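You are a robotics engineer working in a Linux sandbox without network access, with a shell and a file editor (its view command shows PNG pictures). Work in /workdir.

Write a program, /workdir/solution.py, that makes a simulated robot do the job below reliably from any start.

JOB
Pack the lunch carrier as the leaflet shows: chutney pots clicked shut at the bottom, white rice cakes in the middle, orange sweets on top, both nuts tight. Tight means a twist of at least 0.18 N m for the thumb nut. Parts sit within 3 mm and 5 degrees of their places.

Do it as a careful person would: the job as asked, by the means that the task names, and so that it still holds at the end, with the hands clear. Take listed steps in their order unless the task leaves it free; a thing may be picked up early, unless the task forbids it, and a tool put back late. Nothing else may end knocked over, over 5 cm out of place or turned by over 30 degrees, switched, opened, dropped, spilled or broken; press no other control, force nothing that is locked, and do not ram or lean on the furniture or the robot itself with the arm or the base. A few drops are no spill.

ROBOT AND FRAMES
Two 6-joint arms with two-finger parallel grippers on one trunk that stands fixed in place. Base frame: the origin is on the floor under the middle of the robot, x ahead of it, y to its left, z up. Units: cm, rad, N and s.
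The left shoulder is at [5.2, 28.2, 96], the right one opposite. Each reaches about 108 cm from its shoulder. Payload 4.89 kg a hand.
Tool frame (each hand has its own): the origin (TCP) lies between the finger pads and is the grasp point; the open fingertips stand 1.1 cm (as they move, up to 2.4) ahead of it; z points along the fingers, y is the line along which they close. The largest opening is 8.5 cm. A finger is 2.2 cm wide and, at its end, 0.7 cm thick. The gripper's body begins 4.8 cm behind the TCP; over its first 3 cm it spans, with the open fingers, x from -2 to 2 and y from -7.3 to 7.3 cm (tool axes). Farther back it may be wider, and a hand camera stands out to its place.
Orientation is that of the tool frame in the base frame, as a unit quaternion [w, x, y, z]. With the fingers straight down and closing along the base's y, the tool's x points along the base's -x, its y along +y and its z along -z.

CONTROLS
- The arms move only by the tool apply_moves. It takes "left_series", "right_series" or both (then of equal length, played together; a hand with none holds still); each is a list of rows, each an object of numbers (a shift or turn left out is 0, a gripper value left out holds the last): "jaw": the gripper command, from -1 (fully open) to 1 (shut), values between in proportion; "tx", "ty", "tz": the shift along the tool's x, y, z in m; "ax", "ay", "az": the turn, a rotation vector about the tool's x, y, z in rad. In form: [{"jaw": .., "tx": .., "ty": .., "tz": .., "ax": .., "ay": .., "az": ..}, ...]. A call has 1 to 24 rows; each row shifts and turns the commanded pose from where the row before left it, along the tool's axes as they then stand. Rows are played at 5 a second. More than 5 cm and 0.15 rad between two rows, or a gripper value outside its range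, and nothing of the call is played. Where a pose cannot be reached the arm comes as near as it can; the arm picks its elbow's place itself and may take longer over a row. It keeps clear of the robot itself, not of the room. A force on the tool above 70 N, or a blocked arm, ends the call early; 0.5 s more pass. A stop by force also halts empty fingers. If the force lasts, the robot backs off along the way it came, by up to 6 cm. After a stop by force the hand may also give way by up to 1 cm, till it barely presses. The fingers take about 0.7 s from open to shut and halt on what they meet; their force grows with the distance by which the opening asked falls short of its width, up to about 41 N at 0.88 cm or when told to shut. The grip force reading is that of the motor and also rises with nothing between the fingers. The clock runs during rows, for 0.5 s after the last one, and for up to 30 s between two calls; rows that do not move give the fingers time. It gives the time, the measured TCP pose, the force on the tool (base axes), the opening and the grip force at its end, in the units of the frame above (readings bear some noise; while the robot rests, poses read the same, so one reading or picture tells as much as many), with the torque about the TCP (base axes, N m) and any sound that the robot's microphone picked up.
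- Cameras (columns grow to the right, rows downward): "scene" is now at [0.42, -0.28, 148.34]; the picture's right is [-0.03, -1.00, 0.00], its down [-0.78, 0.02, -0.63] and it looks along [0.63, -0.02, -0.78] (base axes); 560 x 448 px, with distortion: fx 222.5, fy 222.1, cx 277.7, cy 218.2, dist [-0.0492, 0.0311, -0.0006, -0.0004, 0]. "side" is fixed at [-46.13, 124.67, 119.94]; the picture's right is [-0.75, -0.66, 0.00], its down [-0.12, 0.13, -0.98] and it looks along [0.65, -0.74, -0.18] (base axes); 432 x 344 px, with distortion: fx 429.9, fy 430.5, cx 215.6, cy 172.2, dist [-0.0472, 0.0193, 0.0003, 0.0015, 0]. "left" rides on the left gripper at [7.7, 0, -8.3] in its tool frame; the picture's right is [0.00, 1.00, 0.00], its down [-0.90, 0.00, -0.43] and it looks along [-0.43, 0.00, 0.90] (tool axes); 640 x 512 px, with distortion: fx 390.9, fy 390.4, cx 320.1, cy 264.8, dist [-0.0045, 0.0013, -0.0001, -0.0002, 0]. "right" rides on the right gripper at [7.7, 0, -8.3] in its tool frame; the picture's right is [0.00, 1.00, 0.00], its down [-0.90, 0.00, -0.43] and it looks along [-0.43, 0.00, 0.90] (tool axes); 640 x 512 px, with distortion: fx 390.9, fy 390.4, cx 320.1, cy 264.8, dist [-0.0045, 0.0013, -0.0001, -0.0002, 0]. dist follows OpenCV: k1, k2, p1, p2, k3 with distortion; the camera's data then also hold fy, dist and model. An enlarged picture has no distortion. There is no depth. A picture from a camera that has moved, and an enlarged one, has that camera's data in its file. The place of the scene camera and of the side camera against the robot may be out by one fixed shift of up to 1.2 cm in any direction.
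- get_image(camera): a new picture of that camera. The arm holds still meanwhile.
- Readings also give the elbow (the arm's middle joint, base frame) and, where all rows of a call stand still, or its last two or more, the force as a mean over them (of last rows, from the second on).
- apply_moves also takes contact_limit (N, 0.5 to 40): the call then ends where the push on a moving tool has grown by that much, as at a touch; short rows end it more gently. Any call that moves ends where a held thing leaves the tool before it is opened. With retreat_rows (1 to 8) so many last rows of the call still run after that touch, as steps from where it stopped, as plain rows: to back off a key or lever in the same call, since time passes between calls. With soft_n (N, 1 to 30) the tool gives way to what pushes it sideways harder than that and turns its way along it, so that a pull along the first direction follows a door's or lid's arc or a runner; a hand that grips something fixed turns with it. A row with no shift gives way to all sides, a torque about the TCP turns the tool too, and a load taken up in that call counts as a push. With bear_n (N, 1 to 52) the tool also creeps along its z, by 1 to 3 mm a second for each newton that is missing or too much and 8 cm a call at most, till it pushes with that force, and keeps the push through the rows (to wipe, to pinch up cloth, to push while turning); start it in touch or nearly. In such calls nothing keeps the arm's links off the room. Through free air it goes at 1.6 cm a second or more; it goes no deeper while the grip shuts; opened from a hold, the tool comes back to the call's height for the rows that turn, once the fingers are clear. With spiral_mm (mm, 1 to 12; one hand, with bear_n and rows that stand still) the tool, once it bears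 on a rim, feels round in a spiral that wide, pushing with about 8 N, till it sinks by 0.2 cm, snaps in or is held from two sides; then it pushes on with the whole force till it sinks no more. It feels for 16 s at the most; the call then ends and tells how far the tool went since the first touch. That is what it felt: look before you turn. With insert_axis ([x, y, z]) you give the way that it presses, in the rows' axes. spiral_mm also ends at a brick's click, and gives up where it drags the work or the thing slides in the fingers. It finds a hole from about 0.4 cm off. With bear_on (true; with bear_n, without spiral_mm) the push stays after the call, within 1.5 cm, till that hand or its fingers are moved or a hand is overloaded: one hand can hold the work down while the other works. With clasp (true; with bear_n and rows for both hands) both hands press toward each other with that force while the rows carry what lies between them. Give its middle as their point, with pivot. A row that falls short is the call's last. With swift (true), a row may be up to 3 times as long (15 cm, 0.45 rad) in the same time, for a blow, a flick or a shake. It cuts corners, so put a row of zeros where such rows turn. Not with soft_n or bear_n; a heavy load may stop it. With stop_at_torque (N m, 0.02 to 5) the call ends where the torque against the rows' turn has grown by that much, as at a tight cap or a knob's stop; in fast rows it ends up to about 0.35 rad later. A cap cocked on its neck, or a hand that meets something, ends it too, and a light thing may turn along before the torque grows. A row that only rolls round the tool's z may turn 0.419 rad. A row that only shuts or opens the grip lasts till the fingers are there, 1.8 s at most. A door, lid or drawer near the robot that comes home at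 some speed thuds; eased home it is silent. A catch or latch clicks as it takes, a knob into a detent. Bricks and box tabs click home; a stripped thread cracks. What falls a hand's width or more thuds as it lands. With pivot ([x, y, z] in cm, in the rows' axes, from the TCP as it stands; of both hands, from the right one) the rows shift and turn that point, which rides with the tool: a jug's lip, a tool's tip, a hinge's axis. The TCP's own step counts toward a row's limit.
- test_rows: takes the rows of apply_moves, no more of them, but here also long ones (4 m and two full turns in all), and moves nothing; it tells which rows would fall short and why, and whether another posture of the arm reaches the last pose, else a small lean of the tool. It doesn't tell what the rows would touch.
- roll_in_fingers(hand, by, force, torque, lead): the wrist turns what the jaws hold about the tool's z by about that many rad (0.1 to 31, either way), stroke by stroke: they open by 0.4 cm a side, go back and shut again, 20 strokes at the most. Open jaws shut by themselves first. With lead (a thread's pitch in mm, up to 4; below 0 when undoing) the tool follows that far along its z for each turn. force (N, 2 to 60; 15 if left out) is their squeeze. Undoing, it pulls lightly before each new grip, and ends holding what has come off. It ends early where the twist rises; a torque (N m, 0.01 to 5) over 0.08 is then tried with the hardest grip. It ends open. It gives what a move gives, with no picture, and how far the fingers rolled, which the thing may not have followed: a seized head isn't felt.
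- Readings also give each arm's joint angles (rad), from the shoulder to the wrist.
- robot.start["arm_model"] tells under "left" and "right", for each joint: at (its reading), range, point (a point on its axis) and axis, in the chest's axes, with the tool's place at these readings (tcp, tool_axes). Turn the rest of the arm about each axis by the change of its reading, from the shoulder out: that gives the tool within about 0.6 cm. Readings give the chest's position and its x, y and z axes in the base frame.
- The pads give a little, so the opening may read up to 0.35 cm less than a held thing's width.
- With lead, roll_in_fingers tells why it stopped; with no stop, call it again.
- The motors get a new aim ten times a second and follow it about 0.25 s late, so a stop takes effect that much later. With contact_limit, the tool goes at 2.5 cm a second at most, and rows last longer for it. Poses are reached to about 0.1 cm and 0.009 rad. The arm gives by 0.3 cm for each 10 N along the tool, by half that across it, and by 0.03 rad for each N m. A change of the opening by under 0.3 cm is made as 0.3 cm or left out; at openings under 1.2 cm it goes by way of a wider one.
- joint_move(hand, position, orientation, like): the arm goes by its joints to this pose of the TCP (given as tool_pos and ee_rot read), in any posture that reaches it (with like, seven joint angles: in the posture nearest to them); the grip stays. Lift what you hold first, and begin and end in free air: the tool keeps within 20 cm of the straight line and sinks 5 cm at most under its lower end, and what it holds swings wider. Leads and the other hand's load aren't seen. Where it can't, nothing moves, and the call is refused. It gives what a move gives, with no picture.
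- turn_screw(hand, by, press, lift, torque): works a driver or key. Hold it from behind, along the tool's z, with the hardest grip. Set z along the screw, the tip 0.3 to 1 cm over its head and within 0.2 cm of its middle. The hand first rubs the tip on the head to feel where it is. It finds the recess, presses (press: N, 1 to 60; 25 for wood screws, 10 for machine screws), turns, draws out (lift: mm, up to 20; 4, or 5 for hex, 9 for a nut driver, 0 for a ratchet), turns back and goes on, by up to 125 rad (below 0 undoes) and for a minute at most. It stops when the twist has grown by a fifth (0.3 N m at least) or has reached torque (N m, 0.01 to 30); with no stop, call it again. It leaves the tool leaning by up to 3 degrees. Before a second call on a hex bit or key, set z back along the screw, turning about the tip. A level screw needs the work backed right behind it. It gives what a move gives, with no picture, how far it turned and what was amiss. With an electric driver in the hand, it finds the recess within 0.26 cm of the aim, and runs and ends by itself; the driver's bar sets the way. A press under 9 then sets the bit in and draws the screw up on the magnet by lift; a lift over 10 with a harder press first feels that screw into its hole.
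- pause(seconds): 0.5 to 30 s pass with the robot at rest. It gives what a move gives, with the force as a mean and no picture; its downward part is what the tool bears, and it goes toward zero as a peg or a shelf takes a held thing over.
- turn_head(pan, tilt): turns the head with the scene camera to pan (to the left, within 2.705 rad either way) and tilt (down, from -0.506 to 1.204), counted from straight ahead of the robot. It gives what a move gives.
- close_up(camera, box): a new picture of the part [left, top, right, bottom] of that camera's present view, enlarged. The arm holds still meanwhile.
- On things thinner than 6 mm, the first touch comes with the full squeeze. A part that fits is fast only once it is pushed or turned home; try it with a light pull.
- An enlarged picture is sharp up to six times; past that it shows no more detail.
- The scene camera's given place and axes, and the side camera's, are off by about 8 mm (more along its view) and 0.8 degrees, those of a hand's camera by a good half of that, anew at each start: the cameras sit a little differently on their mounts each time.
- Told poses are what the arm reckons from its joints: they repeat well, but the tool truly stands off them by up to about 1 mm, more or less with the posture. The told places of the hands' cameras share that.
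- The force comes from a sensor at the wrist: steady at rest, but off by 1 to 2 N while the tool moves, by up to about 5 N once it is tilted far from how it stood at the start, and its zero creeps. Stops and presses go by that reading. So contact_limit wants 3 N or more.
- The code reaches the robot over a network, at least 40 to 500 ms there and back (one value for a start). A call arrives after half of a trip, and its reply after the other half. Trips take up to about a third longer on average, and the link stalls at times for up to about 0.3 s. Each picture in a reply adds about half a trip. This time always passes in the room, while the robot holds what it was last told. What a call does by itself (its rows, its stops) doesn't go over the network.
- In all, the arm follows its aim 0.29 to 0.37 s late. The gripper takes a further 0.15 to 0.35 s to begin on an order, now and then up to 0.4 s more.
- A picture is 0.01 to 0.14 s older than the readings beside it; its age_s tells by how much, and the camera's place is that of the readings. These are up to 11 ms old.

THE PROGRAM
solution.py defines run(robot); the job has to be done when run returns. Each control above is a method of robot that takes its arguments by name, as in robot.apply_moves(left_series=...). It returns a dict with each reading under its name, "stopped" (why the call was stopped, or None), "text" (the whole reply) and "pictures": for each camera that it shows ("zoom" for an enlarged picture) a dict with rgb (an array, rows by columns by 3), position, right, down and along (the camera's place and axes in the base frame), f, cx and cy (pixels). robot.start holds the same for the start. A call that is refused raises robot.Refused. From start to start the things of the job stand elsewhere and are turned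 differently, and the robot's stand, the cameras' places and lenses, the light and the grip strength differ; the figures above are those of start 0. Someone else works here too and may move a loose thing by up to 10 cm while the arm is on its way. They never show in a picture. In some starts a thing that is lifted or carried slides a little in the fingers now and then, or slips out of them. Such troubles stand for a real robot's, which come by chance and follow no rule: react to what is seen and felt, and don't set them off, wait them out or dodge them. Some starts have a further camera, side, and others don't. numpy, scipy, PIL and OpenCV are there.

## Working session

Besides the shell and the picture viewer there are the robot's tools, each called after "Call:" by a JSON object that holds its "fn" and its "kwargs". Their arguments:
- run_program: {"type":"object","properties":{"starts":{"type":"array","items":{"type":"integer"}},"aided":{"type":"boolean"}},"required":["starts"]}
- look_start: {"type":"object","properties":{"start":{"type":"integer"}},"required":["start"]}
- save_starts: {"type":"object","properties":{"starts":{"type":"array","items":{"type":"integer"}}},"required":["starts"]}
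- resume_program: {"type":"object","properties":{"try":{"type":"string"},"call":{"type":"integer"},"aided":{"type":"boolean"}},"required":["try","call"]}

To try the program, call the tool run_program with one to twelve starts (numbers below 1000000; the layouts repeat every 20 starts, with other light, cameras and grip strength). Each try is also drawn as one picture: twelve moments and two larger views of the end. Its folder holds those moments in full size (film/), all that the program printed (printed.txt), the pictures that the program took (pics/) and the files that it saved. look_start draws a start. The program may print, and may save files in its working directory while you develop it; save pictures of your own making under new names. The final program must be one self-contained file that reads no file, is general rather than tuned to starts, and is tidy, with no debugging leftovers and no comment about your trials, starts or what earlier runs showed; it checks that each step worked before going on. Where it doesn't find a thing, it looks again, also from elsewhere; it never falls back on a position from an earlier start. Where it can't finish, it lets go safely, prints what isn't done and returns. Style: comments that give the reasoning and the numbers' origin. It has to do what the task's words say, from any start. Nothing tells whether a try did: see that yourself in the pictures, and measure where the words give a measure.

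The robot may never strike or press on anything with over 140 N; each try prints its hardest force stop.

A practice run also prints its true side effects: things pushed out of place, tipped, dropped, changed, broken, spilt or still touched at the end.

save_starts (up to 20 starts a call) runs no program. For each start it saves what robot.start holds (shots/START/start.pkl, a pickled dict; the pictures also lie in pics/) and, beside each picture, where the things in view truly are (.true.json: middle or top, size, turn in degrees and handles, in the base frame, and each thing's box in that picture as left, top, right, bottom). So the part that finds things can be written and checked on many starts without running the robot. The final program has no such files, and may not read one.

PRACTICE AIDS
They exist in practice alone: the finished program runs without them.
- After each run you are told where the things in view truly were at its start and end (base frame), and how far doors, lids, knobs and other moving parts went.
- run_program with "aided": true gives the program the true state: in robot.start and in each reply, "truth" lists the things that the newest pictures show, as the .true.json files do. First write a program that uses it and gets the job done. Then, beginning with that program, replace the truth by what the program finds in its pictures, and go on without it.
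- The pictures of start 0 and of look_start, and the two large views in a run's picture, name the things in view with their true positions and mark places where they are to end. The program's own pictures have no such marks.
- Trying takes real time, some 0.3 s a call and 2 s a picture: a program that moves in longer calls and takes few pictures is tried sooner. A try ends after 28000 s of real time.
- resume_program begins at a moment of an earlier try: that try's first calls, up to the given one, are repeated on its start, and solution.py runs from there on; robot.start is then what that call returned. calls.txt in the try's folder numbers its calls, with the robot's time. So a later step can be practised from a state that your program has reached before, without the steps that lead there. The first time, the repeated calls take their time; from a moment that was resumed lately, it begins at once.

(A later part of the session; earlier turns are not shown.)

```bash
cd /workdir && cat src/d_arm.py src/e_plan.py
```

```text
# ---------------------------------------------------------------- one arm

OPEN = 8.5
# Link lengths, from the arm model: TCP to wrist, wrist link, the wrist's sideways offset
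# from the plane of the arm, upper arm and forearm.
TO_WRIST, WRIST_LINK, WRIST_OFFSET, UPPER_ARM, FOREARM = 24.2, 10.0, 13.4, 42.5, 39.2


class Arm:
    """Turns goals in the base frame into rows. Rows count from the commanded pose, not from
    the measured one, so that is kept track of here, as aim."""

    def __init__(self, robot, side):
        self.robot, self.side, self.reply = robot, side, robot.start
        self.base = np.add(robot.start["arm_model"][side]["point"][0], robot.start["chest position"])
        self.aim = self.pose
        self.camera = Camera()
        self.held, self.held_at = None, None    # the part in the fingers and its pose in the tool frame
        self.grip, self.taken_from = None, None     # how and where it was picked up
        self.heard = ""

    def read(self, name):
        return self.reply[f"{self.side}_{name}"]

    @property
    def pose(self):
        w, x, y, z = self.read("ee_rot")
        return pose(self.read("tool_pos"), Rotation.from_quat([x, y, z, w]).as_rotvec())

    @property
    def width(self):
        return self.read("grip_width")

    @property
    def holding(self):
        """Empty fingers read up to 0.2 N, unless they are shut on each other."""
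        return self.read("gripper_force") > 0.5 and abs(self.width - self.grip.width) < 0.25

    def bearing(self, T):
        """The direction, seen from above, in which the arm points for these tool poses."""
        x, y, _ = np.moveaxis(T[..., :3, 3] - TO_WRIST * T[..., :3, 2] - self.base, -1, 0)
        return np.arctan2(y, x) + np.sign(self.base[1]) * np.arcsin(np.minimum(WRIST_OFFSET / np.hypot(x, y), 1))

    def posture(self, T, tool_spheres):
        """For many tool poses: the reach that is left (negative if none), the last joint's angle,
        and the spheres of the hand, the wrist and the forearm's outer half."""
        bearing = self.bearing(T)
        ahead = np.column_stack([np.cos(bearing), np.sin(bearing), 0 * bearing])
        left = np.cross((0, 0, 1), ahead)
        link = np.cross(T[:, :3, 2], left)
        link /= np.linalg.norm(link, axis=1, keepdims=True)
        wrist = T[:, :3, 3] - TO_WRIST * T[:, :3, 2]
        knee = wrist - WRIST_LINK * link
        end = knee + np.sign(self.base[1]) * WRIST_OFFSET * left
        out, up = ((end - self.base) * ahead).sum(1), end[:, 2] - self.base[2]
        stretch = np.hypot(out, up)
        slope = np.arctan2(up, out) - np.arccos(np.clip(
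            (stretch ** 2 + FOREARM ** 2 - UPPER_ARM ** 2) / (2 * stretch * FOREARM), -1, 1))
        forearm = np.cos(slope)[:, None] * ahead + np.outer(np.sin(slope), (0, 0, 1))
        roll = np.arctan2((link * T[:, :3, 1]).sum(1), -(link * T[:, :3, 0]).sum(1))
        links = [np.linspace(a, b, 4, axis=1) for a, b in
                 ((wrist + 2 * link, knee), (knee + 0.15 * (knee - end), end), (end, end - 20 * forearm))]
        middles = np.concatenate([tool_spheres[:, :3] @ T[:, :3, :3].transpose(0, 2, 1) + T[:, None, :3, 3], *links], 1)
        # The last joint stops at 3.05 rad.
        spare = np.where((stretch > 30) & (np.abs(roll) < 2.9), UPPER_ARM + FOREARM - stretch, -1)
        return spare, roll, middles, np.r_[tool_spheres[:, 3], np.full(12, 4.6)]

    def line(self, A, B, step=4.0):
        """Poses from A to B, no further apart than a row may be. The hand turns the way round
        that keeps the last joint off its end stop."""
        ends = []
        for T in (A, B):
            yaw = self.bearing(T) + wrap(heading(T @ FINGERS_DOWN) - self.bearing(T))
            ends.append(np.r_[T[:3, 3], yaw, turn_of(level((0, 0, 0), -yaw) @ T @ FINGERS_DOWN)])
        change = ends[1] - ends[0]
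        # The arm stops 0.3 s late and gives 33 N per cm; at 1.2 cm a row downwards, meeting
        # something unforeseen adds at most 60 N to the 70 N at which it stops.
        count = int(max(np.linalg.norm(change[:3]) / step, -change[2] / 1.2, np.linalg.norm(change[3:]) / 0.135)) + 1
        return [level(q[:3], q[3]) @ pose(turn=q[4:]) @ FINGERS_DOWN for q in np.linspace(*ends, count + 1)[1:]]

    def take_reply(self, reply):
        self.reply = reply
        self.heard += str(reply.get("heard", ""))
        if self.held:
            self.held.T = self.pose @ self.held_at
        return reply["stopped"] or ("out of reach" if "out of reach" in reply["text"] else None)

    def play(self, rows, **options):
        return self.take_reply(self.robot.apply_moves(**{f"{self.side}_series": rows}, **options))

    def move(self, *goals, step=4.0, feel=None):
        """Straight lines through the goals. With feel it ends at a push of that many newtons,
        and tells whether it did; any other stop is trouble."""
        path = [self.aim]
        for goal in goals:
            path += self.line(path[-1], goal, step)
        path.append(path[-1])   # a still row lets the arm catch up before a picture or reading
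        rows = [dict(zip(("tx", "ty", "tz", "ax", "ay", "az"), map(float, np.r_[T[:3, 3] / 100, turn_of(T)])))
                for T in (inv(A) @ B for A, B in zip(path, path[1:]))]
        for chunk in (rows[k:k + 24] for k in range(0, len(rows), 24)):
            stopped = self.play(chunk, **({"contact_limit": feel} if feel and len(chunk) > 1 else {}))
            if not stopped:
                continue
            reached = np.argmin([np.abs(T - self.pose).sum() for T in path])
            if "as much as was asked" in stopped:
                # The aim stays on the line, as far along as the tool got.
                way = unit(path[-1][:3, 3] - path[0][:3, 3])
                self.aim = pose(way * ((self.pose - path[reached])[:3, 3] @ way)) @ path[reached]
                return True
            self.aim = self.pose
            if "left the tool" not in stopped or not self.held:
                raise Trouble(stopped)
            if not self.holding:
                raise Trouble(f"the {self.held.kind.name} has slipped out")
            # Food is held so lightly that it is sometimes told lost while the fingers still have it.
            return self.move(*path[reached + 1:-1], step=step, feel=feel)
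        self.aim = path[-1]
        return False

    def settle(self, goal, point=(0, 0, 0)):
        """Brings a point of the tool frame to where goal has it, making up for the millimetre
        by which the arm stops short of its aim."""
        self.move(goal, step=1.0)
        for _ in range(2):
            short = carry(goal, point) - carry(self.pose, point)
            if np.linalg.norm(short[:2]) > 0.035:
                self.move(pose(np.clip(0.8 * short, -0.3, 0.3)) @ self.aim)

    def sink(self, depth, feel, step=0.5):
        return self.move(raised(self.aim, -depth), step=step, feel=feel)

    def jaws(self, width):
        """The fingers halt where a light thing gives way before them; then the order is repeated."""
        for _ in range(4):
            if not self.play([{"jaw": float(1 - 2 * width / OPEN)}]):
                return
            self.aim = self.pose

    def look(self, scale=1.0):
        fingers = hand_spheres(self.width)
        fingers[:, :3] = carry(self.pose, fingers[:, :3])
        return View(self.robot.get_image(camera=self.side)["pictures"][self.side], self.camera, fingers, scale)


# ---------------------------------------------------------------- grasps and clear paths

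class Grip:
    """Openings of the jaws: wide on the way down, asked to hold, the part's width, and loose to
    let go inside the carrier. tip is the fingertips' height above the part's underside."""

    def __init__(self, wide, asked, width, loose, tip, y=0.0, yaws=(0.0, np.pi)):
        self.wide, self.asked, self.width, self.loose = wide, asked, width, loose
        self.tip, self.y, self.yaws = tip, y, yaws

    def tool(self, yaw, lean):
        """The tool's pose in the part's frame. A leaning finger (2.2 wide) dips one corner, so
        it is raised by that much and grips nearer to that corner."""
        aside = np.clip(2 * lean, -0.6, 0.6)
        height = self.tip + (1.1 - abs(aside)) * np.sin(abs(lean))
        return hand_pose((0, self.y, height), yaw, lean) @ pose((-aside, 0, -fingertip(self.width)))


class Pinch(Grip):
    """A grip for a fallen part: across the y of any of the places, which are poses in the
    part's frame, with the hand coming from any side."""

    def __init__(self, wide, asked, width, places):
        super().__init__(wide, asked, width, wide, 0)
        self.places = np.array(places)

    def tools(self):
        turns = [pose(turn=(0, lean, 0)) @ pose((aside, 0, 0.4 - fingertip(self.width)))
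                 for lean in ROUND for aside in (-0.6, 0, 0.6)]
        return (self.places[:, None] @ np.array(turns)).reshape(-1, 4, 4)


def all_round(*heights, y=0.0):
    return [level((0, 0, z), yaw) @ pose((0, y, 0)) for z in heights for yaw in ROUND]


def either_way(*points, yaw=0.0):
    return [level(point, yaw + turn) for point in points for turn in (0, np.pi)]


ROUND = np.radians(np.arange(0, 360, 10))
GRIPS = {
    TIN: Grip(2.5, 0.0, 0.43, 1.6, 2.1, y=6.05),        # by the wall, half way between the eyelets
    LID: Grip(3.5, 0.0, 1.55, 3.0, 1.25, yaws=ROUND),   # by the knob
    HANDLE: Grip(3.0, 0.0, 1.3, 2.6, 3.3),              # by the bar
    POT: Grip(5.4, 3.7, 4.0, 4.7, 1.0, yaws=[0]),
    CAP: Grip(5.8, 4.3, 4.6, 5.3, 0.3, yaws=[0]),
    NUT: Grip(4.0, 2.0, 2.6, 3.4, 0.9, yaws=[0]),
    # Food dents from 7 N on: these openings press it with about 2 N.
    CAKE: Grip(6.0, 4.3, 4.35, 5.4, 0.55, yaws=[0]),
    SWEET: Grip(5.2, 4.03, 4.15, 4.8, 0.7, yaws=[0]),
}
PINCHES = {
    TIN: [Pinch(2.2, 0.0, 0.43, [T @ turn for T in all_round(2.7, y=6.05) for turn in either_way((0, 0, 0))]),
          Pinch(3.4, 0.0, 2.0, either_way(*[(x, 0, 3.6) for x in RODS]))],                  # by an eyelet
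    LID: [Pinch(3.0, 0.0, 1.55, all_round(1.7, 2.0)), Pinch(3.4, 0.0, 2.0, either_way(*[(x, 0, 0.6) for x in RODS]))],
    HANDLE: [Pinch(OPEN, 0.0, 7.45, either_way(*[(0, y, 3.0) for y in (-0.4, 0, 0.4)], yaw=np.pi / 2)),    # end to end
             Pinch(2.6, 0.0, 1.3, [pose((0, 0, 4.45), (roll, 0, 0)) for roll in ROUND])],
    POT: [Pinch(4.8, 3.7, 4.0, all_round(0.9, 1.8))],
    CAP: [Pinch(5.4, 4.3, 4.6, all_round(0.45, 0.75))],
    NUT: [Pinch(3.6, 2.0, 2.6, all_round(1.0, 1.4))],
    CAKE: [Pinch(5.5, 4.3, 4.35, all_round(1.0, 1.4))],
    SWEET: [Pinch(5.0, 4.03, 4.15, all_round(1.2))],
}


def alike(kind, T):
    """The poses in which a part of this kind looks the same as at T."""
    return [T @ level((0, 0, 0), yaw) for yaw in (np.arange(0, 6, kind.period) if kind.period else ROUND)]


def withdrawn(tools, distance):
    """Tool poses moved as nearly upwards as can be without moving along the line of closing."""
    moved, closing = np.array(tools), tools[..., :3, 1]
    moved[..., :3, 3] += distance * unit((0, 0, 1) - closing * closing[..., 2:])
    return moved


def gaps(middles, radii, obstacles, within=3.0):
    """For each obstacle and each set of spheres, the room between them, counted up to within."""
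    room = np.full((len(obstacles), *middles.shape[:2]), within)
    for gap, obstacle in zip(room, obstacles):
        off = np.abs(middles - obstacle.T[:3, 3]) - radii[:, None] - within
        near = (np.maximum(off[..., 0], off[..., 1]) < obstacle.kind.radius) & (off[..., 2] < obstacle.kind.height)
        gap[near] = obstacle.distance(middles[near]) - np.broadcast_to(radii, near.shape)[near]
    return np.minimum(room.min(2), within)


def awkwardness(arm, poses, width, obstacles, margin=0.1):
    """A cost for each tool pose that grows as things come close; infinite if it cannot be taken."""
    spare, roll, middles, radii = arm.posture(poses, hand_spheres(width))
    cost, within = np.full(len(poses), np.inf), spare > 1
    room = gaps(middles[within], radii, obstacles)
    cost[within] = np.where(room > margin, 0.5 / np.maximum(room, margin) - 0.5 / 3, np.inf).sum(0)
    return cost + 0.03 * roll ** 2 + 0.2 * np.maximum(5 - spare, 0)


def plan_transfer(arms, part, goals, obstacles, leans):
    """The least awkward way to take the part to one of the goals: (cost, arm, the part's pose,
    the tool's pose in the part's frame, goal). Nothing on the table overhangs, so a hand that
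    has room at a grasp also has room straight above it."""
    grip, starts = GRIPS[part.kind], alike(part.kind, part.T)
    others = [other for other in obstacles if other is not part]
    best = (np.inf, None, None, None, None)
    for lean, arm in itertools.product(sorted(leans, key=abs), arms):
        price = 4 * abs(lean)
        if price > best[0] or not goals:
            break
        grasps = np.array([grip.tool(yaw, lean) for yaw in grip.yaws])
        costs = []
        for places, width, rise in ((starts, grip.wide, 6), (goals, grip.loose, 17 if part.kind is TIN else 8)):
            poses = (np.array(places)[:, None] @ grasps).reshape(-1, 4, 4)
            cost = awkwardness(arm, poses, width, others)
            cost[arm.posture(raised(poses, rise), np.zeros((0, 4)))[0] < 1] = np.inf
            costs.append(cost.reshape(len(places), len(grasps)))
        total = price + costs[0].min(0) + costs[1].min(0)
        k = total.argmin()
        if total[k] < best[0]:
            best = (total[k], arm, starts[costs[0][:, k].argmin()], grasps[k], goals[costs[1][:, k].argmin()])
    return best


def plan_rescue(arms, part, spots, obstacles):
    """The way to lift a fallen part and set it on one of the spots as nearly upright as the hand
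    can: (cost, arm, grip, the tool's pose in the part's frame, goal). The hand leans by up to
    65 degrees each way, so a part that is upside down is let go on its edge, to fall upright."""
    starts, steepest = [], np.radians(65)
    for arm, grip in itertools.product(arms, PINCHES[part.kind]):
        grasps = grip.tools()
        tools = part.T @ grasps
        usable = (-tools[:, 2, 2] > np.cos(steepest)) & (np.abs(tools[:, 2, 1]) < 0.6)
        grasps, tools = grasps[usable], tools[usable]
        cost = sum(awkwardness(arm, withdrawn(tools, up), grip.wide, obstacles, 0.03) for up in (0, 1.5, 5)) / 6
        slant = np.arccos(np.clip(-grasps[:, 2, 2], -1, 1))     # of the hand, were the part upright
        cost += 2 * (1 + tools[:, 2, 2]) + slant ** 2 + 20 * np.maximum(slant - steepest, 0)
        starts += [(cost[k], arm, grip, grasps[k], slant[k]) for k in np.argsort(cost)[:12] if np.isfinite(cost[k])]
    best = (np.inf, None, None, None, None)
    for (cost, arm, grip, grasp, slant), lean in itertools.product(starts, np.radians((65, 55, 40, 20, 0))):
        left_over = max(slant - lean, 0)
        cost += 20 * (left_over - max(slant - steepest, 0))
        if cost < best[0] and spots:
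            tipped = pose(turn=left_over * unit(np.cross(grasp[:3, 2], (0, 0, -1))))
            tipped = raised(tipped, -lowest_point(part.kind, tipped[2, :3]))
            goals = np.array([level(spot[:3, 3], yaw) @ tipped for spot in spots for yaw in ROUND[::2]])
            others = [other for other in obstacles if other is not part]
            total = cost + awkwardness(arm, goals @ grasp, grip.wide, others) / 2
            total += awkwardness(arm, raised(goals @ grasp, 6), grip.wide, others) / 2
            bulk = part.kind.bulk @ goals[:, :3, :3].transpose(0, 2, 1) + goals[:, None, :3, 3] + (0, 0, 0.8)
            total[gaps(bulk, np.zeros(bulk.shape[1]), others).min(0) < 0.5] = np.inf
            if total.min() < best[0]:
                best = (total.min(), arm, grip, grasp, goals[total.argmin()])
    return best


def plan_path(arm, goal, width, obstacles, hub):
    """Waypoints for the shortest way up, across and down that keeps clear; where there is none,
    the hand goes by way of the hub, a place in free air where it can turn."""
    spheres = hand_spheres(width)
    if arm.held:
        spheres = np.vstack([spheres, np.insert(carry(arm.held_at, arm.held.kind.bulk), 3, 0.55, axis=1)])
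    obstacles = [other for other in obstacles if other is not arm.held]

    def clear(poses, margin):
        spare, _, middles, radii = arm.posture(np.array(poses), spheres)
        return (spare > min(margin, 0.4)) & (gaps(middles, radii, obstacles, abs(margin)).min(0) >= margin)

    # Where a stop has left the hand nearer to something than planned, it may leave as near.
    for margin, by_hub in itertools.product((1.5, 0.25, -0.5), (False, True)):
        ends = [[raised(T, up) for up in (0, 2, 4, 6, 9, 12, 16, 20, 25)] for T in (arm.aim, goal)]
        ends = [list(itertools.compress(poses, clear(poses, margin))) for poses in ends]
        for up, over in sorted(itertools.product(*ends), key=lambda pair: pair[0][2, 3] + pair[1][2, 3]):
            way = [up, *(pose(hub - T[:3, 3]) @ T for T in (up, over) if by_hub), over]
            if clear([T for A, B in zip(way, way[1:]) for T in arm.line(A, B, 1.5)], margin).all():
                return way + [goal]
    raise Trouble(f"no clear way for the {arm.side} arm")
```

```bash
cd /workdir && cat src/f_job.py
```

```text
# ---------------------------------------------------------------- the workplace

FLAT = np.array([0.3, 0.3, 0, 0, 0, 0.05])      # how far a standing thing may be from where it is thought
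SEEN = 0.5                                      # agreement above which a thing counts as seen

# The leaflet's steps: what goes on, onto the part of which step (0 is the frame), and where on it.
STEPS = dict(enumerate([
    (TIN, 0, (0, 0, 0.6)), (POT, 1, (0, WELL_Y, FLOOR)), (POT, 1, (0, -WELL_Y, FLOOR)),
    (CAP, 2, (0, 0, 1.9)), (CAP, 3, (0, 0, 1.9)),
    (TIN, 0, (0, 0, 4.7)), (CAKE, 6, (0, WELL_Y, FLOOR)), (CAKE, 6, (0, -WELL_Y, FLOOR)),
    (TIN, 0, (0, 0, 8.8)), (SWEET, 9, (0, WELL_Y, FLOOR)), (SWEET, 9, (0, -WELL_Y, FLOOR)),
    (LID, 0, (0, 0, 12.8)), (HANDLE, 0, (0, 0, 13.6)), (NUT, 0, (ROD_X, 0, 14.6)), (NUT, 0, (-ROD_X, 0, 14.6))], 1))


def flat(kind):
    return FLAT * ((6, 1, 1, 1, 1, 0.4) if kind is LEAFLET else (1, 1, 1, 1, 1, kind.period > 0))


def viewpoint(target, yaw, lean, distance):
    """The tool pose at which the hand's camera has the target in its middle."""
    return hand_pose(target, yaw, lean) @ pose(-np.array([7.7, 0, -8.3]) - distance * np.array([-0.43, 0, 0.9]))


class Bench:
    """What stands where, and the two arms that move among it."""

    def __init__(self, robot):
        self.robot = robot
        self.arms = [Arm(robot, "left"), Arm(robot, "right")]
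        self.table, self.walls = None, []
        self.parts = []     # all that has been found
        self.placed = {}    # those that make up the carrier so far, by their step
        self.last_seen = None
        self.busy = None    # the arm that is over the table; the other one is parked

    def all(self, kind):
        return [part for part in self.parts if part.kind is kind]

    @property
    def loose(self):
        return [part for part in self.parts if part.kind in GRIPS and part not in self.placed.values()]

    @property
    def tier(self):
        """The step of the uppermost part that is threaded on both rods, or that of the frame."""
        return max(step for step, part in self.placed.items() if part.kind.period)

    @property
    def next_step(self):
        return min(set(STEPS) - set(self.placed), default=None)

    @property
    def obstacles(self):
        return [self.table, *self.walls, *self.parts]

    def air(self, height):
        """The space just over the table, as a thing to keep out of."""
        return Part(Kind("air", [block(height, half=self.table.kind.blocks[0][2:4])]), self.table.T)

    def set_table(self, table):
        """The table stands in a corner. Behind its far left edge is a wall, from which a light switch
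        stands out; behind its far right edge is a counter with a kettle on it."""
        self.table, self.walls = table, []
        half = np.array(table.kind.blocks[0][2:4])
        for outward in np.diag(-np.sign(inv(table.T)[:2, 3])):
            steps = [(-2.5, 200)] if table.T[1, :2] @ outward > 0 else [(0.5, 19), (5, 200)]
            slabs = [block(top, half=100 - 80 * np.abs(outward), at=outward * (half + 20 + gap)) for gap, top in steps]
            self.walls.append(Part(Kind("wall", slabs), table.T))

    # ---- moving about

    def go(self, arm, goal, height=3.5):
        """Takes the hand to goal, crossing no lower than height, above the low things on the table."""
        if self.busy not in (None, arm):
            self.park(self.busy)
        self.busy = arm
        hub = self.table.T[:3, 3] + (-22, 0.2 * arm.base[1], 32)
        way = plan_path(arm, goal, arm.width, self.obstacles + [self.air(height)], hub)
        arm.move(*way, step=3.0 if arm.held else 4.5)

    def rest(self, arm):
        return hand_pose(self.table.T[:3, 3] + (-38, 1.05 * arm.base[1], 36), 0)

    def park(self, arm):
        self.go(arm, self.rest(arm))
        self.busy = None

    def view(self, arm, target, distance, yaw, lean, height=3.5):
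        """A picture of target from the clear pose nearest to this yaw and lean, or None."""
        choices = np.array(list(itertools.product(np.radians(np.arange(-180, 180, 15)), np.radians((-25, -12, 0, 12, 25)))))
        poses = np.array([viewpoint(target, *choice, distance) for choice in choices])
        cost = awkwardness(arm, poses, OPEN, self.obstacles + [self.air(height)], margin=2.0)
        cost += wrap(choices[:, 0] - yaw) ** 2 + 10 * (choices[:, 1] - lean) ** 2
        if np.isinf(cost.min()):
            return None
        self.go(arm, poses[cost.argmin()], height)
        if arm.width < OPEN - 0.3:
            arm.jaws(OPEN)
        return arm.look()

    # ---- finding things

    def overview(self, arm, yaw):
        """Pictures of the table's middle and of its quarters on this arm's side, from above
        everything that stands on it."""
        half = np.array(self.table.kind.blocks[0][2:4])
        targets = [carry(self.table.T, (*(half * share), 0)) for share in
                   ((0, 0), (0.5, 0.5), (0.5, -0.5), (-0.5, -0.5), (-0.5, 0.5))]
        views = [self.view(arm, target, 47, yaw, -0.3, LEAFLET.height - 2) for target in sorted(targets, key=lambda p: -p[0])
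                 if (target - self.table.T[:3, 3])[1] * np.sign(arm.base[1]) > -10]
        if not any(views):
            raise Trouble(f"the {arm.side} hand does not get over the table")
        return [view for view in views if view]

    def calibrate(self, arm, yaw):
        """Finds how the hand's camera truly sits, and the table's height, from the tins seen from
        all round. Threading the rods needs about a millimetre; the told mount is out by up to ten."""
        arm.camera = Camera()
        views = self.overview(arm, yaw)
        arm.camera.table_tint = learn_table_tint(views, self.table)
        tins = [Part(TIN, T) for _, T in propose(TIN, views, self.table, TIN.count)]
        freedom = (1, 1, 2, 0, 0, 0.2)
        adjust(tins, views, freedom, (12, 9, 6, 4, 3, 2), cameras=[arm.camera])
        tins = [tin for tin in tins if agreement(tin, views) > SEEN]
        if not tins:
            raise Trouble("no tin in sight")
        nearest = min(tins, key=lambda tin: tin.T[0, 3])
        ahead = arm.bearing(nearest.T)
        for turn, lean in ((-2.1, 0), (-1.0, 0.2), (0, -0.44), (1.0, 0), (2.1, 0)):
            views.append(self.view(arm, carry(nearest.T, (0, 0, 4)), 29, ahead + turn, lean, ROD_TOP + 1))
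        views = [view for view in views if view]
        for reaches in ((12, 9, 6, 4), (3, 2, 1.5, 1.5)):
            adjust(tins, views, freedom, reaches, cameras=[arm.camera])
            for view in views:
                view.mask_fingers()
        if agreement(nearest, views) < 0.65:
            raise Trouble(f"the pictures of the {arm.side} camera do not agree")
        return views, np.mean([tin.T[2, 3] for tin in tins])

    def prepare(self, yaw):
        """Finds the table and all that is on it; another yaw gives other points of view."""
        self.robot.turn_head(pan=yaw / 3, tilt=0.9)
        # The usual 75 cm of a table serve until its height has been measured.
        self.set_table(find_table([View(self.robot.get_image(camera="scene")["pictures"]["scene"], Camera())], 75.0))
        self.parts, self.busy = [], None
        for arm in self.arms:
            arm.move(raised(arm.aim, max(0, self.rest(arm)[2, 3] - 4 - arm.aim[2, 3])), self.rest(arm))
        (left, left_z), (right, right_z) = (self.calibrate(arm, yaw) for arm in self.arms)
        self.set_table(find_table(left + right, (left_z + right_z) / 2))
        self.take_stock(left + right)
        self.last_seen = self.table.T[:3, 3]

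    def stand(self, kind, T):
        """The pose T, at the height of what lies under it: the tray's floor or the table."""
        on_tray = kind in GRIPS and any(tray.beside(T[:3, 3]) < 0 for tray in self.all(TRAY))
        return level((*T[:2, 3], self.table.T[2, 3] + FLOOR * on_tray), heading(T))

    def take_stock(self, views):
        """Finds the carrier and then all loose things afresh."""
        if self.placed:
            self.find_carrier(views)
        self.parts = list(self.placed.values())
        for kind in KINDS:
            wanted = kind.count - len(self.all(kind))
            rated = []
            for score, T in propose(kind, views, self.table, kind.count + 3) if wanted else ():
                part = Part(kind, self.stand(kind, T))
                rated.append((locate(part, views, flat(kind), self.parts), score, part))
            for agreed, score, part in sorted(rated, key=lambda r: -r[0] - r[1]):
                taken = any(apart(part.T, other.T) < min(kind.radius, other.kind.radius) / 2
                            for other in self.parts if other.kind is not TRAY)
                if agreed > SEEN and agreed + score > 1 and not taken and len(self.all(kind)) < kind.count:
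                    self.parts.append(part)
        if not self.placed:
            if not self.all(FRAME):
                raise Trouble("the frame is not in sight")
            # The far rod is counted first: fewer grasps reach it, so it gets the choice of both nuts.
            frame = self.placed[0] = self.all(FRAME)[0]
            frame.T = level(frame.T[:3, 3], wrap(heading(frame.T), np.pi))

    def find_carrier(self, views):
        """Finds it by its uppermost disc, which may be one that has just slid down the rods; the rods
        tell that disc from a loose one."""
        frame = self.placed[0]
        discs = [part for _, part in sorted(self.placed.items()) if part.kind in (FRAME, TIN, LID)][-1:]
        discs += [Part(kind, frame.T @ level(offset))
                  for step, (kind, _, offset) in STEPS.items() if step == self.next_step and kind in (TIN, LID)]
        rated = [(SEEN, None)]
        for disc in discs:
            shelf = Part(self.table.kind, raised(self.table.T, disc.T[2, 3] - self.table.T[2, 3]))
            for _, T in [(0, disc.T)] + propose(disc.kind, views, shelf, 5):
                # A moved carrier is taken to have turned by less than a quarter turn.
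                found = Part(disc.kind, level(T[:3, 3], heading(disc.T) + wrap(heading(T) - heading(disc.T), np.pi)))
                agreed = locate(found, views, FLAT)
                rods = Part(FRAME, found.T @ inv(disc.T) @ frame.T, BARE_RODS)
                rated.append((min(agreed, locate(rods, views, FLAT / 4, [found])), found.T @ inv(disc.T)))
        shift = max(rated, key=first)[1]
        if shift is not None:
            self.shift_carrier(shift)
        elif locate(Part(FRAME, frame.T, BARE_RODS), views, FLAT / 4, self.placed.values()) < SEEN:
            raise Trouble("the carrier is not in sight")

    def shift_carrier(self, shift):
        for part in self.placed.values():
            part.T = shift @ part.T

    def see(self, part, view, freedom):
        """Whether a close picture shows the part near its supposed pose; if so, that is brought up
        to date. A wide part's size in the picture shows the millimetre by which the camera's height
        is out, so its height is left free for the fit. A nut in the hand's shadow shows only half of
        its edges. An open pot has the outline of its lid and a well that of a sweet, but not the colour."""
        supposed, kind = part.T, part.kind
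        agreed = locate(part, [view], np.add(freedom, (0, 0, 0.1 * (kind in (TIN, LID)), 0, 0, 0)), self.parts)
        if not freedom[2]:
            part.T = raised(part.T, supposed[2, 3] - part.T[2, 3])
        if agreed > (0.35 if kind is NUT else 0.6) and (kind not in (CAP, SWEET) or colour_share(part, view) > 0.2):
            return True
        part.T = supposed
        return False

    def follow_carrier(self, view, freedom):
        """Brings the pose of the whole carrier up to date by a close picture of its top part."""
        top = self.placed[self.tier]
        supposed = top.T
        seen = self.see(top, view, freedom)
        shift, top.T = top.T @ inv(supposed), supposed
        self.shift_carrier(shift)
        return seen

    def close_views(self, part):
        """Pictures of a part from above and from around it, by the arm that is nearer."""
        arm = min(self.arms, key=lambda arm: np.linalg.norm(arm.base - part.middle))
        views = [self.view(arm, part.middle, 19 + 1.5 * part.kind.radius, arm.bearing(part.T) + yaw, lean)
                 for yaw, lean in ((-2.0, 0.2), (-0.6, 0.44), (0.4, -0.44), (1.7, 0.3))]
        return [view for view in views if view]

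    def examine(self, part):
        """Finds out how a part really lies that may have fallen; tells whether it is there at all."""
        kind, views = part.kind, self.close_views(part)
        self.parts.remove(part)
        if not views:
            return False
        _, part = Search(kind, views, self.parts, self.table).find(part.middle, 0.7 + 0.25 * kind.radius)
        if agreement(part, views, self.parts) < 0.45:
            return False
        if tilt(part.T) * kind.radius < 0.25:
            upright = level(part.middle - (0, 0, kind.height / 2), heading(part.T))
            standing = self.stand(kind, upright)
            part = Part(kind, standing if upright[2, 3] - standing[2, 3] < 0.25 else upright)
        self.parts.append(part)
        return True
```

```bash
cd /workdir && cat src/g_pack.py
```

```text
# ---------------------------------------------------------------- handling things

LEANS = np.radians((0, 10, -10, 20, -20, 30, -30, 40, -40, 50, -50))
IN_HAND = {TIN: (0.2, 0.1, 0.3, 0.02, 0.04, 0.02), LID: (0.2, 0.2, 0.3, 0.03, 0.03, 0.03),
           HANDLE: (0.25, 0.08, 0.3, 0.02, 0.04, 0.01)}


class Hands(Bench):

    def reach(self, arm, part, grip, grasp):
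        """Brings the open fingers round the part, after a last look from just above it."""
        above = 5.0 if isinstance(grip, Pinch) else max(part.kind.height + 2, 5.5) - grip.tip
        freedom = (0.1, 0.1, 0.1, 0, 0, 0) if isinstance(grip, Pinch) else flat(part.kind)
        arm.jaws(grip.wide)
        self.go(arm, withdrawn(part.T @ grasp, above))
        supposed = part.T
        if not self.see(part, arm.look(0.5), freedom) and not isinstance(grip, Pinch) or apart(part.T, supposed) > 0.6:
            raise Trouble(f"the {part.kind.name} is not where it was")
        arm.settle(withdrawn(part.T @ grasp, above))
        way = (part.T @ grasp - withdrawn(part.T @ grasp, above))[:3, 3]
        goal = pose(way) @ arm.aim
        if arm.move(goal, step=0.5, feel=5) and np.linalg.norm((arm.aim - goal)[:3, 3]) > 0.4:
            raise Trouble(f"the fingers met something on the way to the {part.kind.name}")

    def pick(self, arm, part, grip, grasp):
        self.reach(arm, part, grip, grasp)
        for asked in grip.asked - 0.05 * np.arange(5):
            # Food is gripped no harder than needed. The jaws make no small steps, so they start afresh.
            arm.jaws(max(asked, 0))
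            if arm.read("gripper_force") > 1.0:
                break
            arm.jaws(grip.loose)
        arm.grip = grip
        if not arm.holding:
            raise Trouble(f"the fingers missed the {part.kind.name}")
        arm.held, arm.held_at, arm.taken_from = part, inv(arm.pose) @ part.T, part.T
        arm.move(raised(arm.aim, 2), step=0.7)
        self.check_hold(arm)

    def check_hold(self, arm):
        """Measures how the part sits in the fingers now. So close up, half the pixels are plenty,
        and faint edges in the hand's shadow stand out better. One picture tells little about
        depth, so a slide is believed only where it fits clearly better than a firm hold."""
        part = arm.held
        if not arm.holding:
            raise Trouble(f"the {part.kind.name} has slipped out")
        if isinstance(arm.grip, Pinch):
            return
        views, others = [arm.look(0.5)], [other for other in self.parts if other is not part]
        firm, slid = (Part(part.kind, part.T, part.kind.held) for _ in range(2))
        agreed, fit = max((locate(firm, views, flat(part.kind) / 6, others), firm),
                          (locate(slid, views, IN_HAND.get(part.kind, (0.15, 0.06, 0.3, 0, 0, 0)), others) - 0.07, slid), key=first)
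        if agreed > SEEN:
            part.T, arm.held_at = fit.T, inv(arm.pose) @ fit.T

    def lower(self, arm, goal, height):
        """Sets the held part down by feel. The arm stops late, so the last stretch is slow. An early
        touch within 0.9 cm may come from a slide in the fingers; the next look decides."""
        part = arm.held
        arm.settle(raised(goal @ inv(arm.held_at), height), arm.held_at[:3, 3])
        if not arm.sink(height - 0.4, feel=4):
            arm.sink(0.55, feel=3, step=0.08)
        if part.T[2, 3] - goal[2, 3] > 0.9:
            raise Trouble(f"the {part.kind.name} does not go down")

    def let_go(self, arm, rise):
        self.parts.remove(arm.held)
        self.last_seen, arm.held = arm.held.middle, None
        arm.jaws(arm.grip.loose)
        arm.move(withdrawn(arm.aim, rise), step=1.5)

    def set_down(self, arm, goal):
        part = arm.held
        self.go(arm, raised(goal @ inv(arm.held_at), 5.5))
        self.check_hold(arm)
        self.lower(arm, goal, 5.5)
        self.let_go(arm, 6)
        self.parts.append(Part(part.kind, goal))

    def free_spots(self, part):
        """Poses on the near side of the table with the most room all round."""
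        grid = plan_grid(self.table.T[:2, 3], self.table.kind.radius, self.table.T[2, 3], 3.0).reshape(-1, 3)
        grid = grid[(grid[:, 0] < self.table.T[0, 3] - 5) & (self.table.distance(grid) < 0.01)]
        spots = np.array([level(p, yaw) for p in grid for yaw in np.arange(0, part.kind.period + 0.01, np.pi / 8)])
        points = part.kind.bulk[::3] @ spots[:, :3, :3].transpose(0, 2, 1) + spots[:, None, :3, 3]
        room = [-2 * self.table.beside(points)]
        room += [other.beside(points) - 5 * (other.kind in (FRAME, LEAFLET)) for other in self.parts if other is not part]
        room = np.min(room, axis=(0, 2))
        return [spots[k] for k in np.argsort(-room)[:4] if room[k] > 2]

    def set_aside(self, part, limit):
        """Takes a part to a free spot, if that is less awkward than limit; tells whether it did."""
        goals = [T for spot in self.free_spots(part) for T in alike(part.kind, spot)]
        cost, arm, start, grasp, goal = plan_transfer(self.arms, part, goals, self.obstacles, LEANS)
        if cost < limit:
            part.T = start
            self.pick(arm, part, GRIPS[part.kind], grasp)
            self.set_down(arm, goal)
        return cost < limit

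    def rescue(self, part):
        cost, arm, grip, grasp, goal = plan_rescue(self.arms, part, self.free_spots(part), self.obstacles)
        if np.isinf(cost):
            raise Trouble(f"no way to take hold of the {part.kind.name}")
        self.pick(arm, part, grip, grasp)
        self.set_down(arm, goal)

    def clear_ground(self):
        """Moves what the growing carrier would fence in, such as the handle that lies between it
        and the leaflet."""
        full = Part(Kind("full carrier", [block(ROD_TOP - 1, 6.2)]), self.placed[0].T)
        for part in self.loose:
            if apart(part.T, full.T) < 18:
                later = plan_transfer(self.arms, part, alike(part.kind, raised(full.T, ROD_TOP + 3)), self.obstacles + [full], LEANS)[0]
                if later > 1.5:
                    self.set_aside(part, later - 1)

    def empty_hand(self, arm):
        """Puts back what the hand holds, or else sets it down on what is under it, and backs off."""
        if arm.held and arm.holding:
            try:
                return self.set_down(arm, arm.taken_from)
            except Trouble:
                if arm.held and arm.holding:
                    arm.sink(arm.held.middle[2] - self.table.T[2, 3], feel=4, step=0.3)
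        rise = 5 if arm.posture(raised(arm.aim, 5)[None], np.zeros((0, 4)))[0] > 1 else 0
        if arm.held:
            self.let_go(arm, rise)
        else:
            arm.jaws(min(arm.width + 0.6, OPEN))
            arm.move(withdrawn(arm.aim, rise), step=1.5)


# ---------------------------------------------------------------- the job

class Packer(Hands):

    def __init__(self, robot):
        super().__init__(robot)
        self.fastened = set()   # steps whose pot lid has clicked or whose nut is run down
        # Tightening one nut eases the other, so the first is tried again at the end.
        self.to_tighten = [15, 14, 15]

    def seat(self, step):
        """Where the part of this step belongs. A loose lid belongs on its pot, wherever that stands;
        a shut one takes the pot along, and so belongs over the well."""
        kind, base, offset = STEPS[step]
        return (self.seat(base) if kind is CAP and step in self.fastened else self.placed[base].T) @ level(offset)

    def confirm(self, step, view):
        """Counts the part of this step as placed if the picture shows it within 2 mm of its place;
        the rods see to that for what is threaded on them."""
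        kind, base, _ = STEPS[step]
        part = self.placed.pop(step, Part(kind, self.seat(step)))
        if part in self.parts:
            self.parts.remove(part)
        if len(self.all(kind)) < kind.count and self.see(part, view, flat(kind)):
            self.parts.append(part)
            if apart(part.T, self.seat(step)) < (0.2 if base else 0.7):
                self.placed[step] = part
        return step in self.placed

    def inspect(self):
        """Looks down on the carrier, and notes which parts of the open tier are in their places."""
        frame, view = self.placed[0], None
        for arm in sorted(self.arms, key=lambda arm: arm is not self.busy):
            yaw = heading(arm.aim @ FINGERS_DOWN)
            yaw += wrap(heading(frame.T) + np.pi / 2 - yaw, np.pi)      # a rod on either side of the fingers
            view = view or self.view(arm, carry(frame.T, (0, 0, ROD_TOP)), 21, yaw, -0.44)
        if not view:
            raise Trouble("no hand gets over the carrier")
        contents = list(itertools.takewhile(lambda step: not STEPS[step][0].period, range(self.tier + 1, len(STEPS) + 1)))
        # The lid has much the outline of the open tin: what tells is that it hides the contents.
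        covered = self.next_step and self.next_step not in contents and not any(
            self.see(self.placed[step], view, flat(STEPS[step][0]) / 6) for step in contents[-2:])
        seen = covered and self.confirm(self.next_step, view)
        if not seen and (seen := self.follow_carrier(view, FLAT / 2)):
            for step in reversed(contents):
                hidden = step in self.placed and STEPS[step][0] is POT and any(
                    apart(cap.T, self.placed[step].T) < 2 for cap in self.all(CAP))
                if STEPS[step][1] in self.placed and not hidden:
                    self.confirm(step, view)
        # The eyelets have a millimetre of play on the rods, so these are measured by themselves.
        if not self.see(frame, view, FLAT / 3) and not seen:
            raise Trouble("the carrier is not where it was")

    def survey(self, yaw):
        """Looks at everything afresh, and closely at what has come to lie somewhere new."""
        before = self.loose
        views = [view for arm in self.arms for view in self.overview(arm, yaw)]
        self.take_stock(views)
        new = [part for part in self.loose if not any(old.kind is part.kind and apart(old.T, part.T) < 0.5 for old in before)]
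        self.inspect()
        for part in new:
            self.examine(part)
        for kind in GRIPS:
            if len(self.all(kind)) < kind.count:
                self.parts.append(Search(kind, views, self.parts, self.table).find(self.last_seen, 10)[1])
                self.examine(self.parts[-1])

    def fetch(self, kind, seat):
        """Picks up a loose part of this kind in a grasp that suits the seat: one that lies in or on
        something if there is one, else the handiest. Where that is hard, the part is set down on
        a free spot first, and taken anew."""
        for last_chance in (False, True):
            parts = [part for part in self.loose if part.kind is kind]
            if not parts:
                raise Trouble(f"no {kind.name} in sight")
            parts = [part for part in parts if part.T[2, 3] > self.stand(kind, part.T)[2, 3] + 0.25] or parts
            plans = [(*plan_transfer(self.arms, part, alike(kind, seat), self.obstacles, LEANS[:5]), part) for part in parts]
            cost, arm, start, grasp, goal, part = min(plans, key=first)
            if cost < 4 or last_chance or apart(part.T, seat) < 1 or not self.set_aside(part, cost - 1):
                break
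        if np.isinf(cost):
            self.rescue(part)
            raise Trouble(f"the {kind.name} had to be freed first")
        part.T = start
        self.pick(arm, part, GRIPS[kind], grasp)
        return arm, goal

    def put(self, step):
        """Takes the part over its place, aims by a picture that shows both, and sets it down."""
        kind, base, _ = STEPS[step]
        arm, goal = self.fetch(kind, self.seat(step))
        turn = inv(self.seat(step)) @ goal
        if base == 0:   # high enough to show the rods' tips, then just over them
            rods = self.placed[0].T[2, 3] + ROD_TOP - goal[2, 3]
            high, low = rods + 2.5, rods + 0.7 - (3.4 if kind is TIN else 0)
        else:
            high, low = self.placed[self.tier].T[2, 3] + TIN.height + 2 - goal[2, 3], (1.6 if kind is CAP else 1.0)
        self.go(arm, raised(goal @ inv(arm.held_at), high))
        self.check_hold(arm)
        view = arm.look()
        if not self.follow_carrier(view, (0.12, 0.12, 0, 0, 0, 0.003)):
            raise Trouble("the carrier is not where it was")
        if base != self.tier:
            self.see(self.placed[base], view, (0.05, 0.05, 0, 0, 0, 0))
        arm.settle(raised(self.seat(step) @ turn @ inv(arm.held_at), high), arm.held_at[:3, 3])
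        if arm.sink(high - low, feel=4):
            raise Trouble(f"the {kind.name} met something over its place")
        self.check_hold(arm)
        self.lower(arm, self.seat(step) @ turn, low)
        self.let_go(arm, 7)
        self.inspect()
        if step not in self.placed and not any(apart(part.T, goal) < 1 for part in self.loose):
            raise Trouble(f"the {kind.name} is not in its place")

    def press_shut(self, cap):
        """Presses on the middle of the lid with the shut fingers, no harder than it takes."""
        arm = self.busy
        arm.jaws(0)
        on_top = hand_pose(carry(cap.T, (0, 0, CAP.height + fingertip(0))), heading(arm.aim @ FINGERS_DOWN))
        self.go(arm, raised(on_top, 3))
        arm.settle(raised(on_top, 0.5))
        for force in (25, 40):
            arm.sink(2.7, feel=force, step=0.12)
            arm.move(raised(on_top, 0.5), step=0.5)
            if "snap" in arm.heard:
                return
        raise Trouble("the pot lid did not click")

    def turn_nut(self, nut, angle):
        """Screws the nut down by this angle, or until it is tight; tells whether it is."""
        cost, arm, start, grasp, _ = plan_transfer(self.arms, nut, alike(NUT, nut.T), self.obstacles, [0])
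        if np.isinf(cost):
            raise Trouble("no hand gets at the thumb nut")
        nut.T = start
        self.reach(arm, nut, GRIPS[NUT], grasp)
        stopped = None
        while angle > 1 and not stopped:
            stopped = arm.take_reply(self.robot.roll_in_fingers(hand=arm.side, by=min(angle, 30), torque=0.25, lead=1.0))
            rolled = arm.reply["fingers rolled"]
            angle, nut.T = angle - max(rolled, 1), raised(nut.T, -0.1 * rolled / (2 * np.pi))
        arm.aim = arm.pose
        arm.move(raised(arm.aim, 5), step=1.5)
        return bool(stopped) and "torque asked" in stopped

    def advance(self):
        """Does the next thing that the job needs."""
        fallen = [part for part in self.loose if tilt(part.T) > 0.02]
        unfastened = [step for step, part in self.placed.items() if part.kind in (CAP, NUT) and step not in self.fastened]
        if fallen:
            self.rescue(max(fallen, key=lambda part: part.middle[2]))
            if not self.examine(self.parts[-1]):
                raise Trouble("what was set down has rolled away")
        elif unfastened:
            part = self.placed[unfastened[0]]
            if part.kind is CAP:
                self.press_shut(part)
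            else:
                self.turn_nut(part, 32)
            self.fastened.add(unfastened[0])
            self.inspect()
        elif self.next_step:
            for arm in self.arms:
                arm.heard = ""
            if STEPS[self.next_step][0] is TIN and self.tier:
                self.clear_ground()
            self.put(self.next_step)
        else:
            if not self.turn_nut(self.placed[self.to_tighten[0]], 25):
                raise Trouble("the thumb nut does not come tight")
            del self.to_tighten[0]

    def undone(self):
        return ([f"placing a {kind.name} (step {step})" for step, (kind, _, _) in STEPS.items() if step not in self.placed]
                + [f"fastening a {kind.name} (step {step})" for step, (kind, _, _) in STEPS.items()
                   if kind in (CAP, NUT) and step not in self.fastened]
                + [f"tightening a thumb nut (step {step})" for step in self.to_tighten])

    def pack(self):
        """After any trouble the hand is emptied and the table looked over, each time from other sides."""
        disturbed, fewest, tries = False, len(self.undone()), 0
        while self.undone() and tries < 10:
            try:
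                if disturbed and self.busy:
                    self.empty_hand(self.busy)
                if disturbed or not self.placed:
                    (self.survey if self.placed else self.prepare)(0.8 * wrap(tries, 3))
                disturbed = False
                self.advance()
            except (Trouble, self.robot.Refused) as trouble:
                print(f"Trouble: {trouble}.")
                disturbed = True
            left = len(self.undone())
            fewest, tries = min(fewest, left), 0 if left < fewest else tries + 1

    def stand_back(self):
        arm = self.busy
        try:
            if arm and arm.held:
                self.empty_hand(arm)
            if arm:
                self.park(arm)
        except (Trouble, self.robot.Refused) as trouble:
            print(f"The {arm.side} hand could not be drawn back: {trouble}.")


def run(robot):
    packer = Packer(robot)
    packer.pack()
    packer.stand_back()
    print(f"Not done: {', '.join(packer.undone())}." if packer.undone() else "The carrier is packed.")
```

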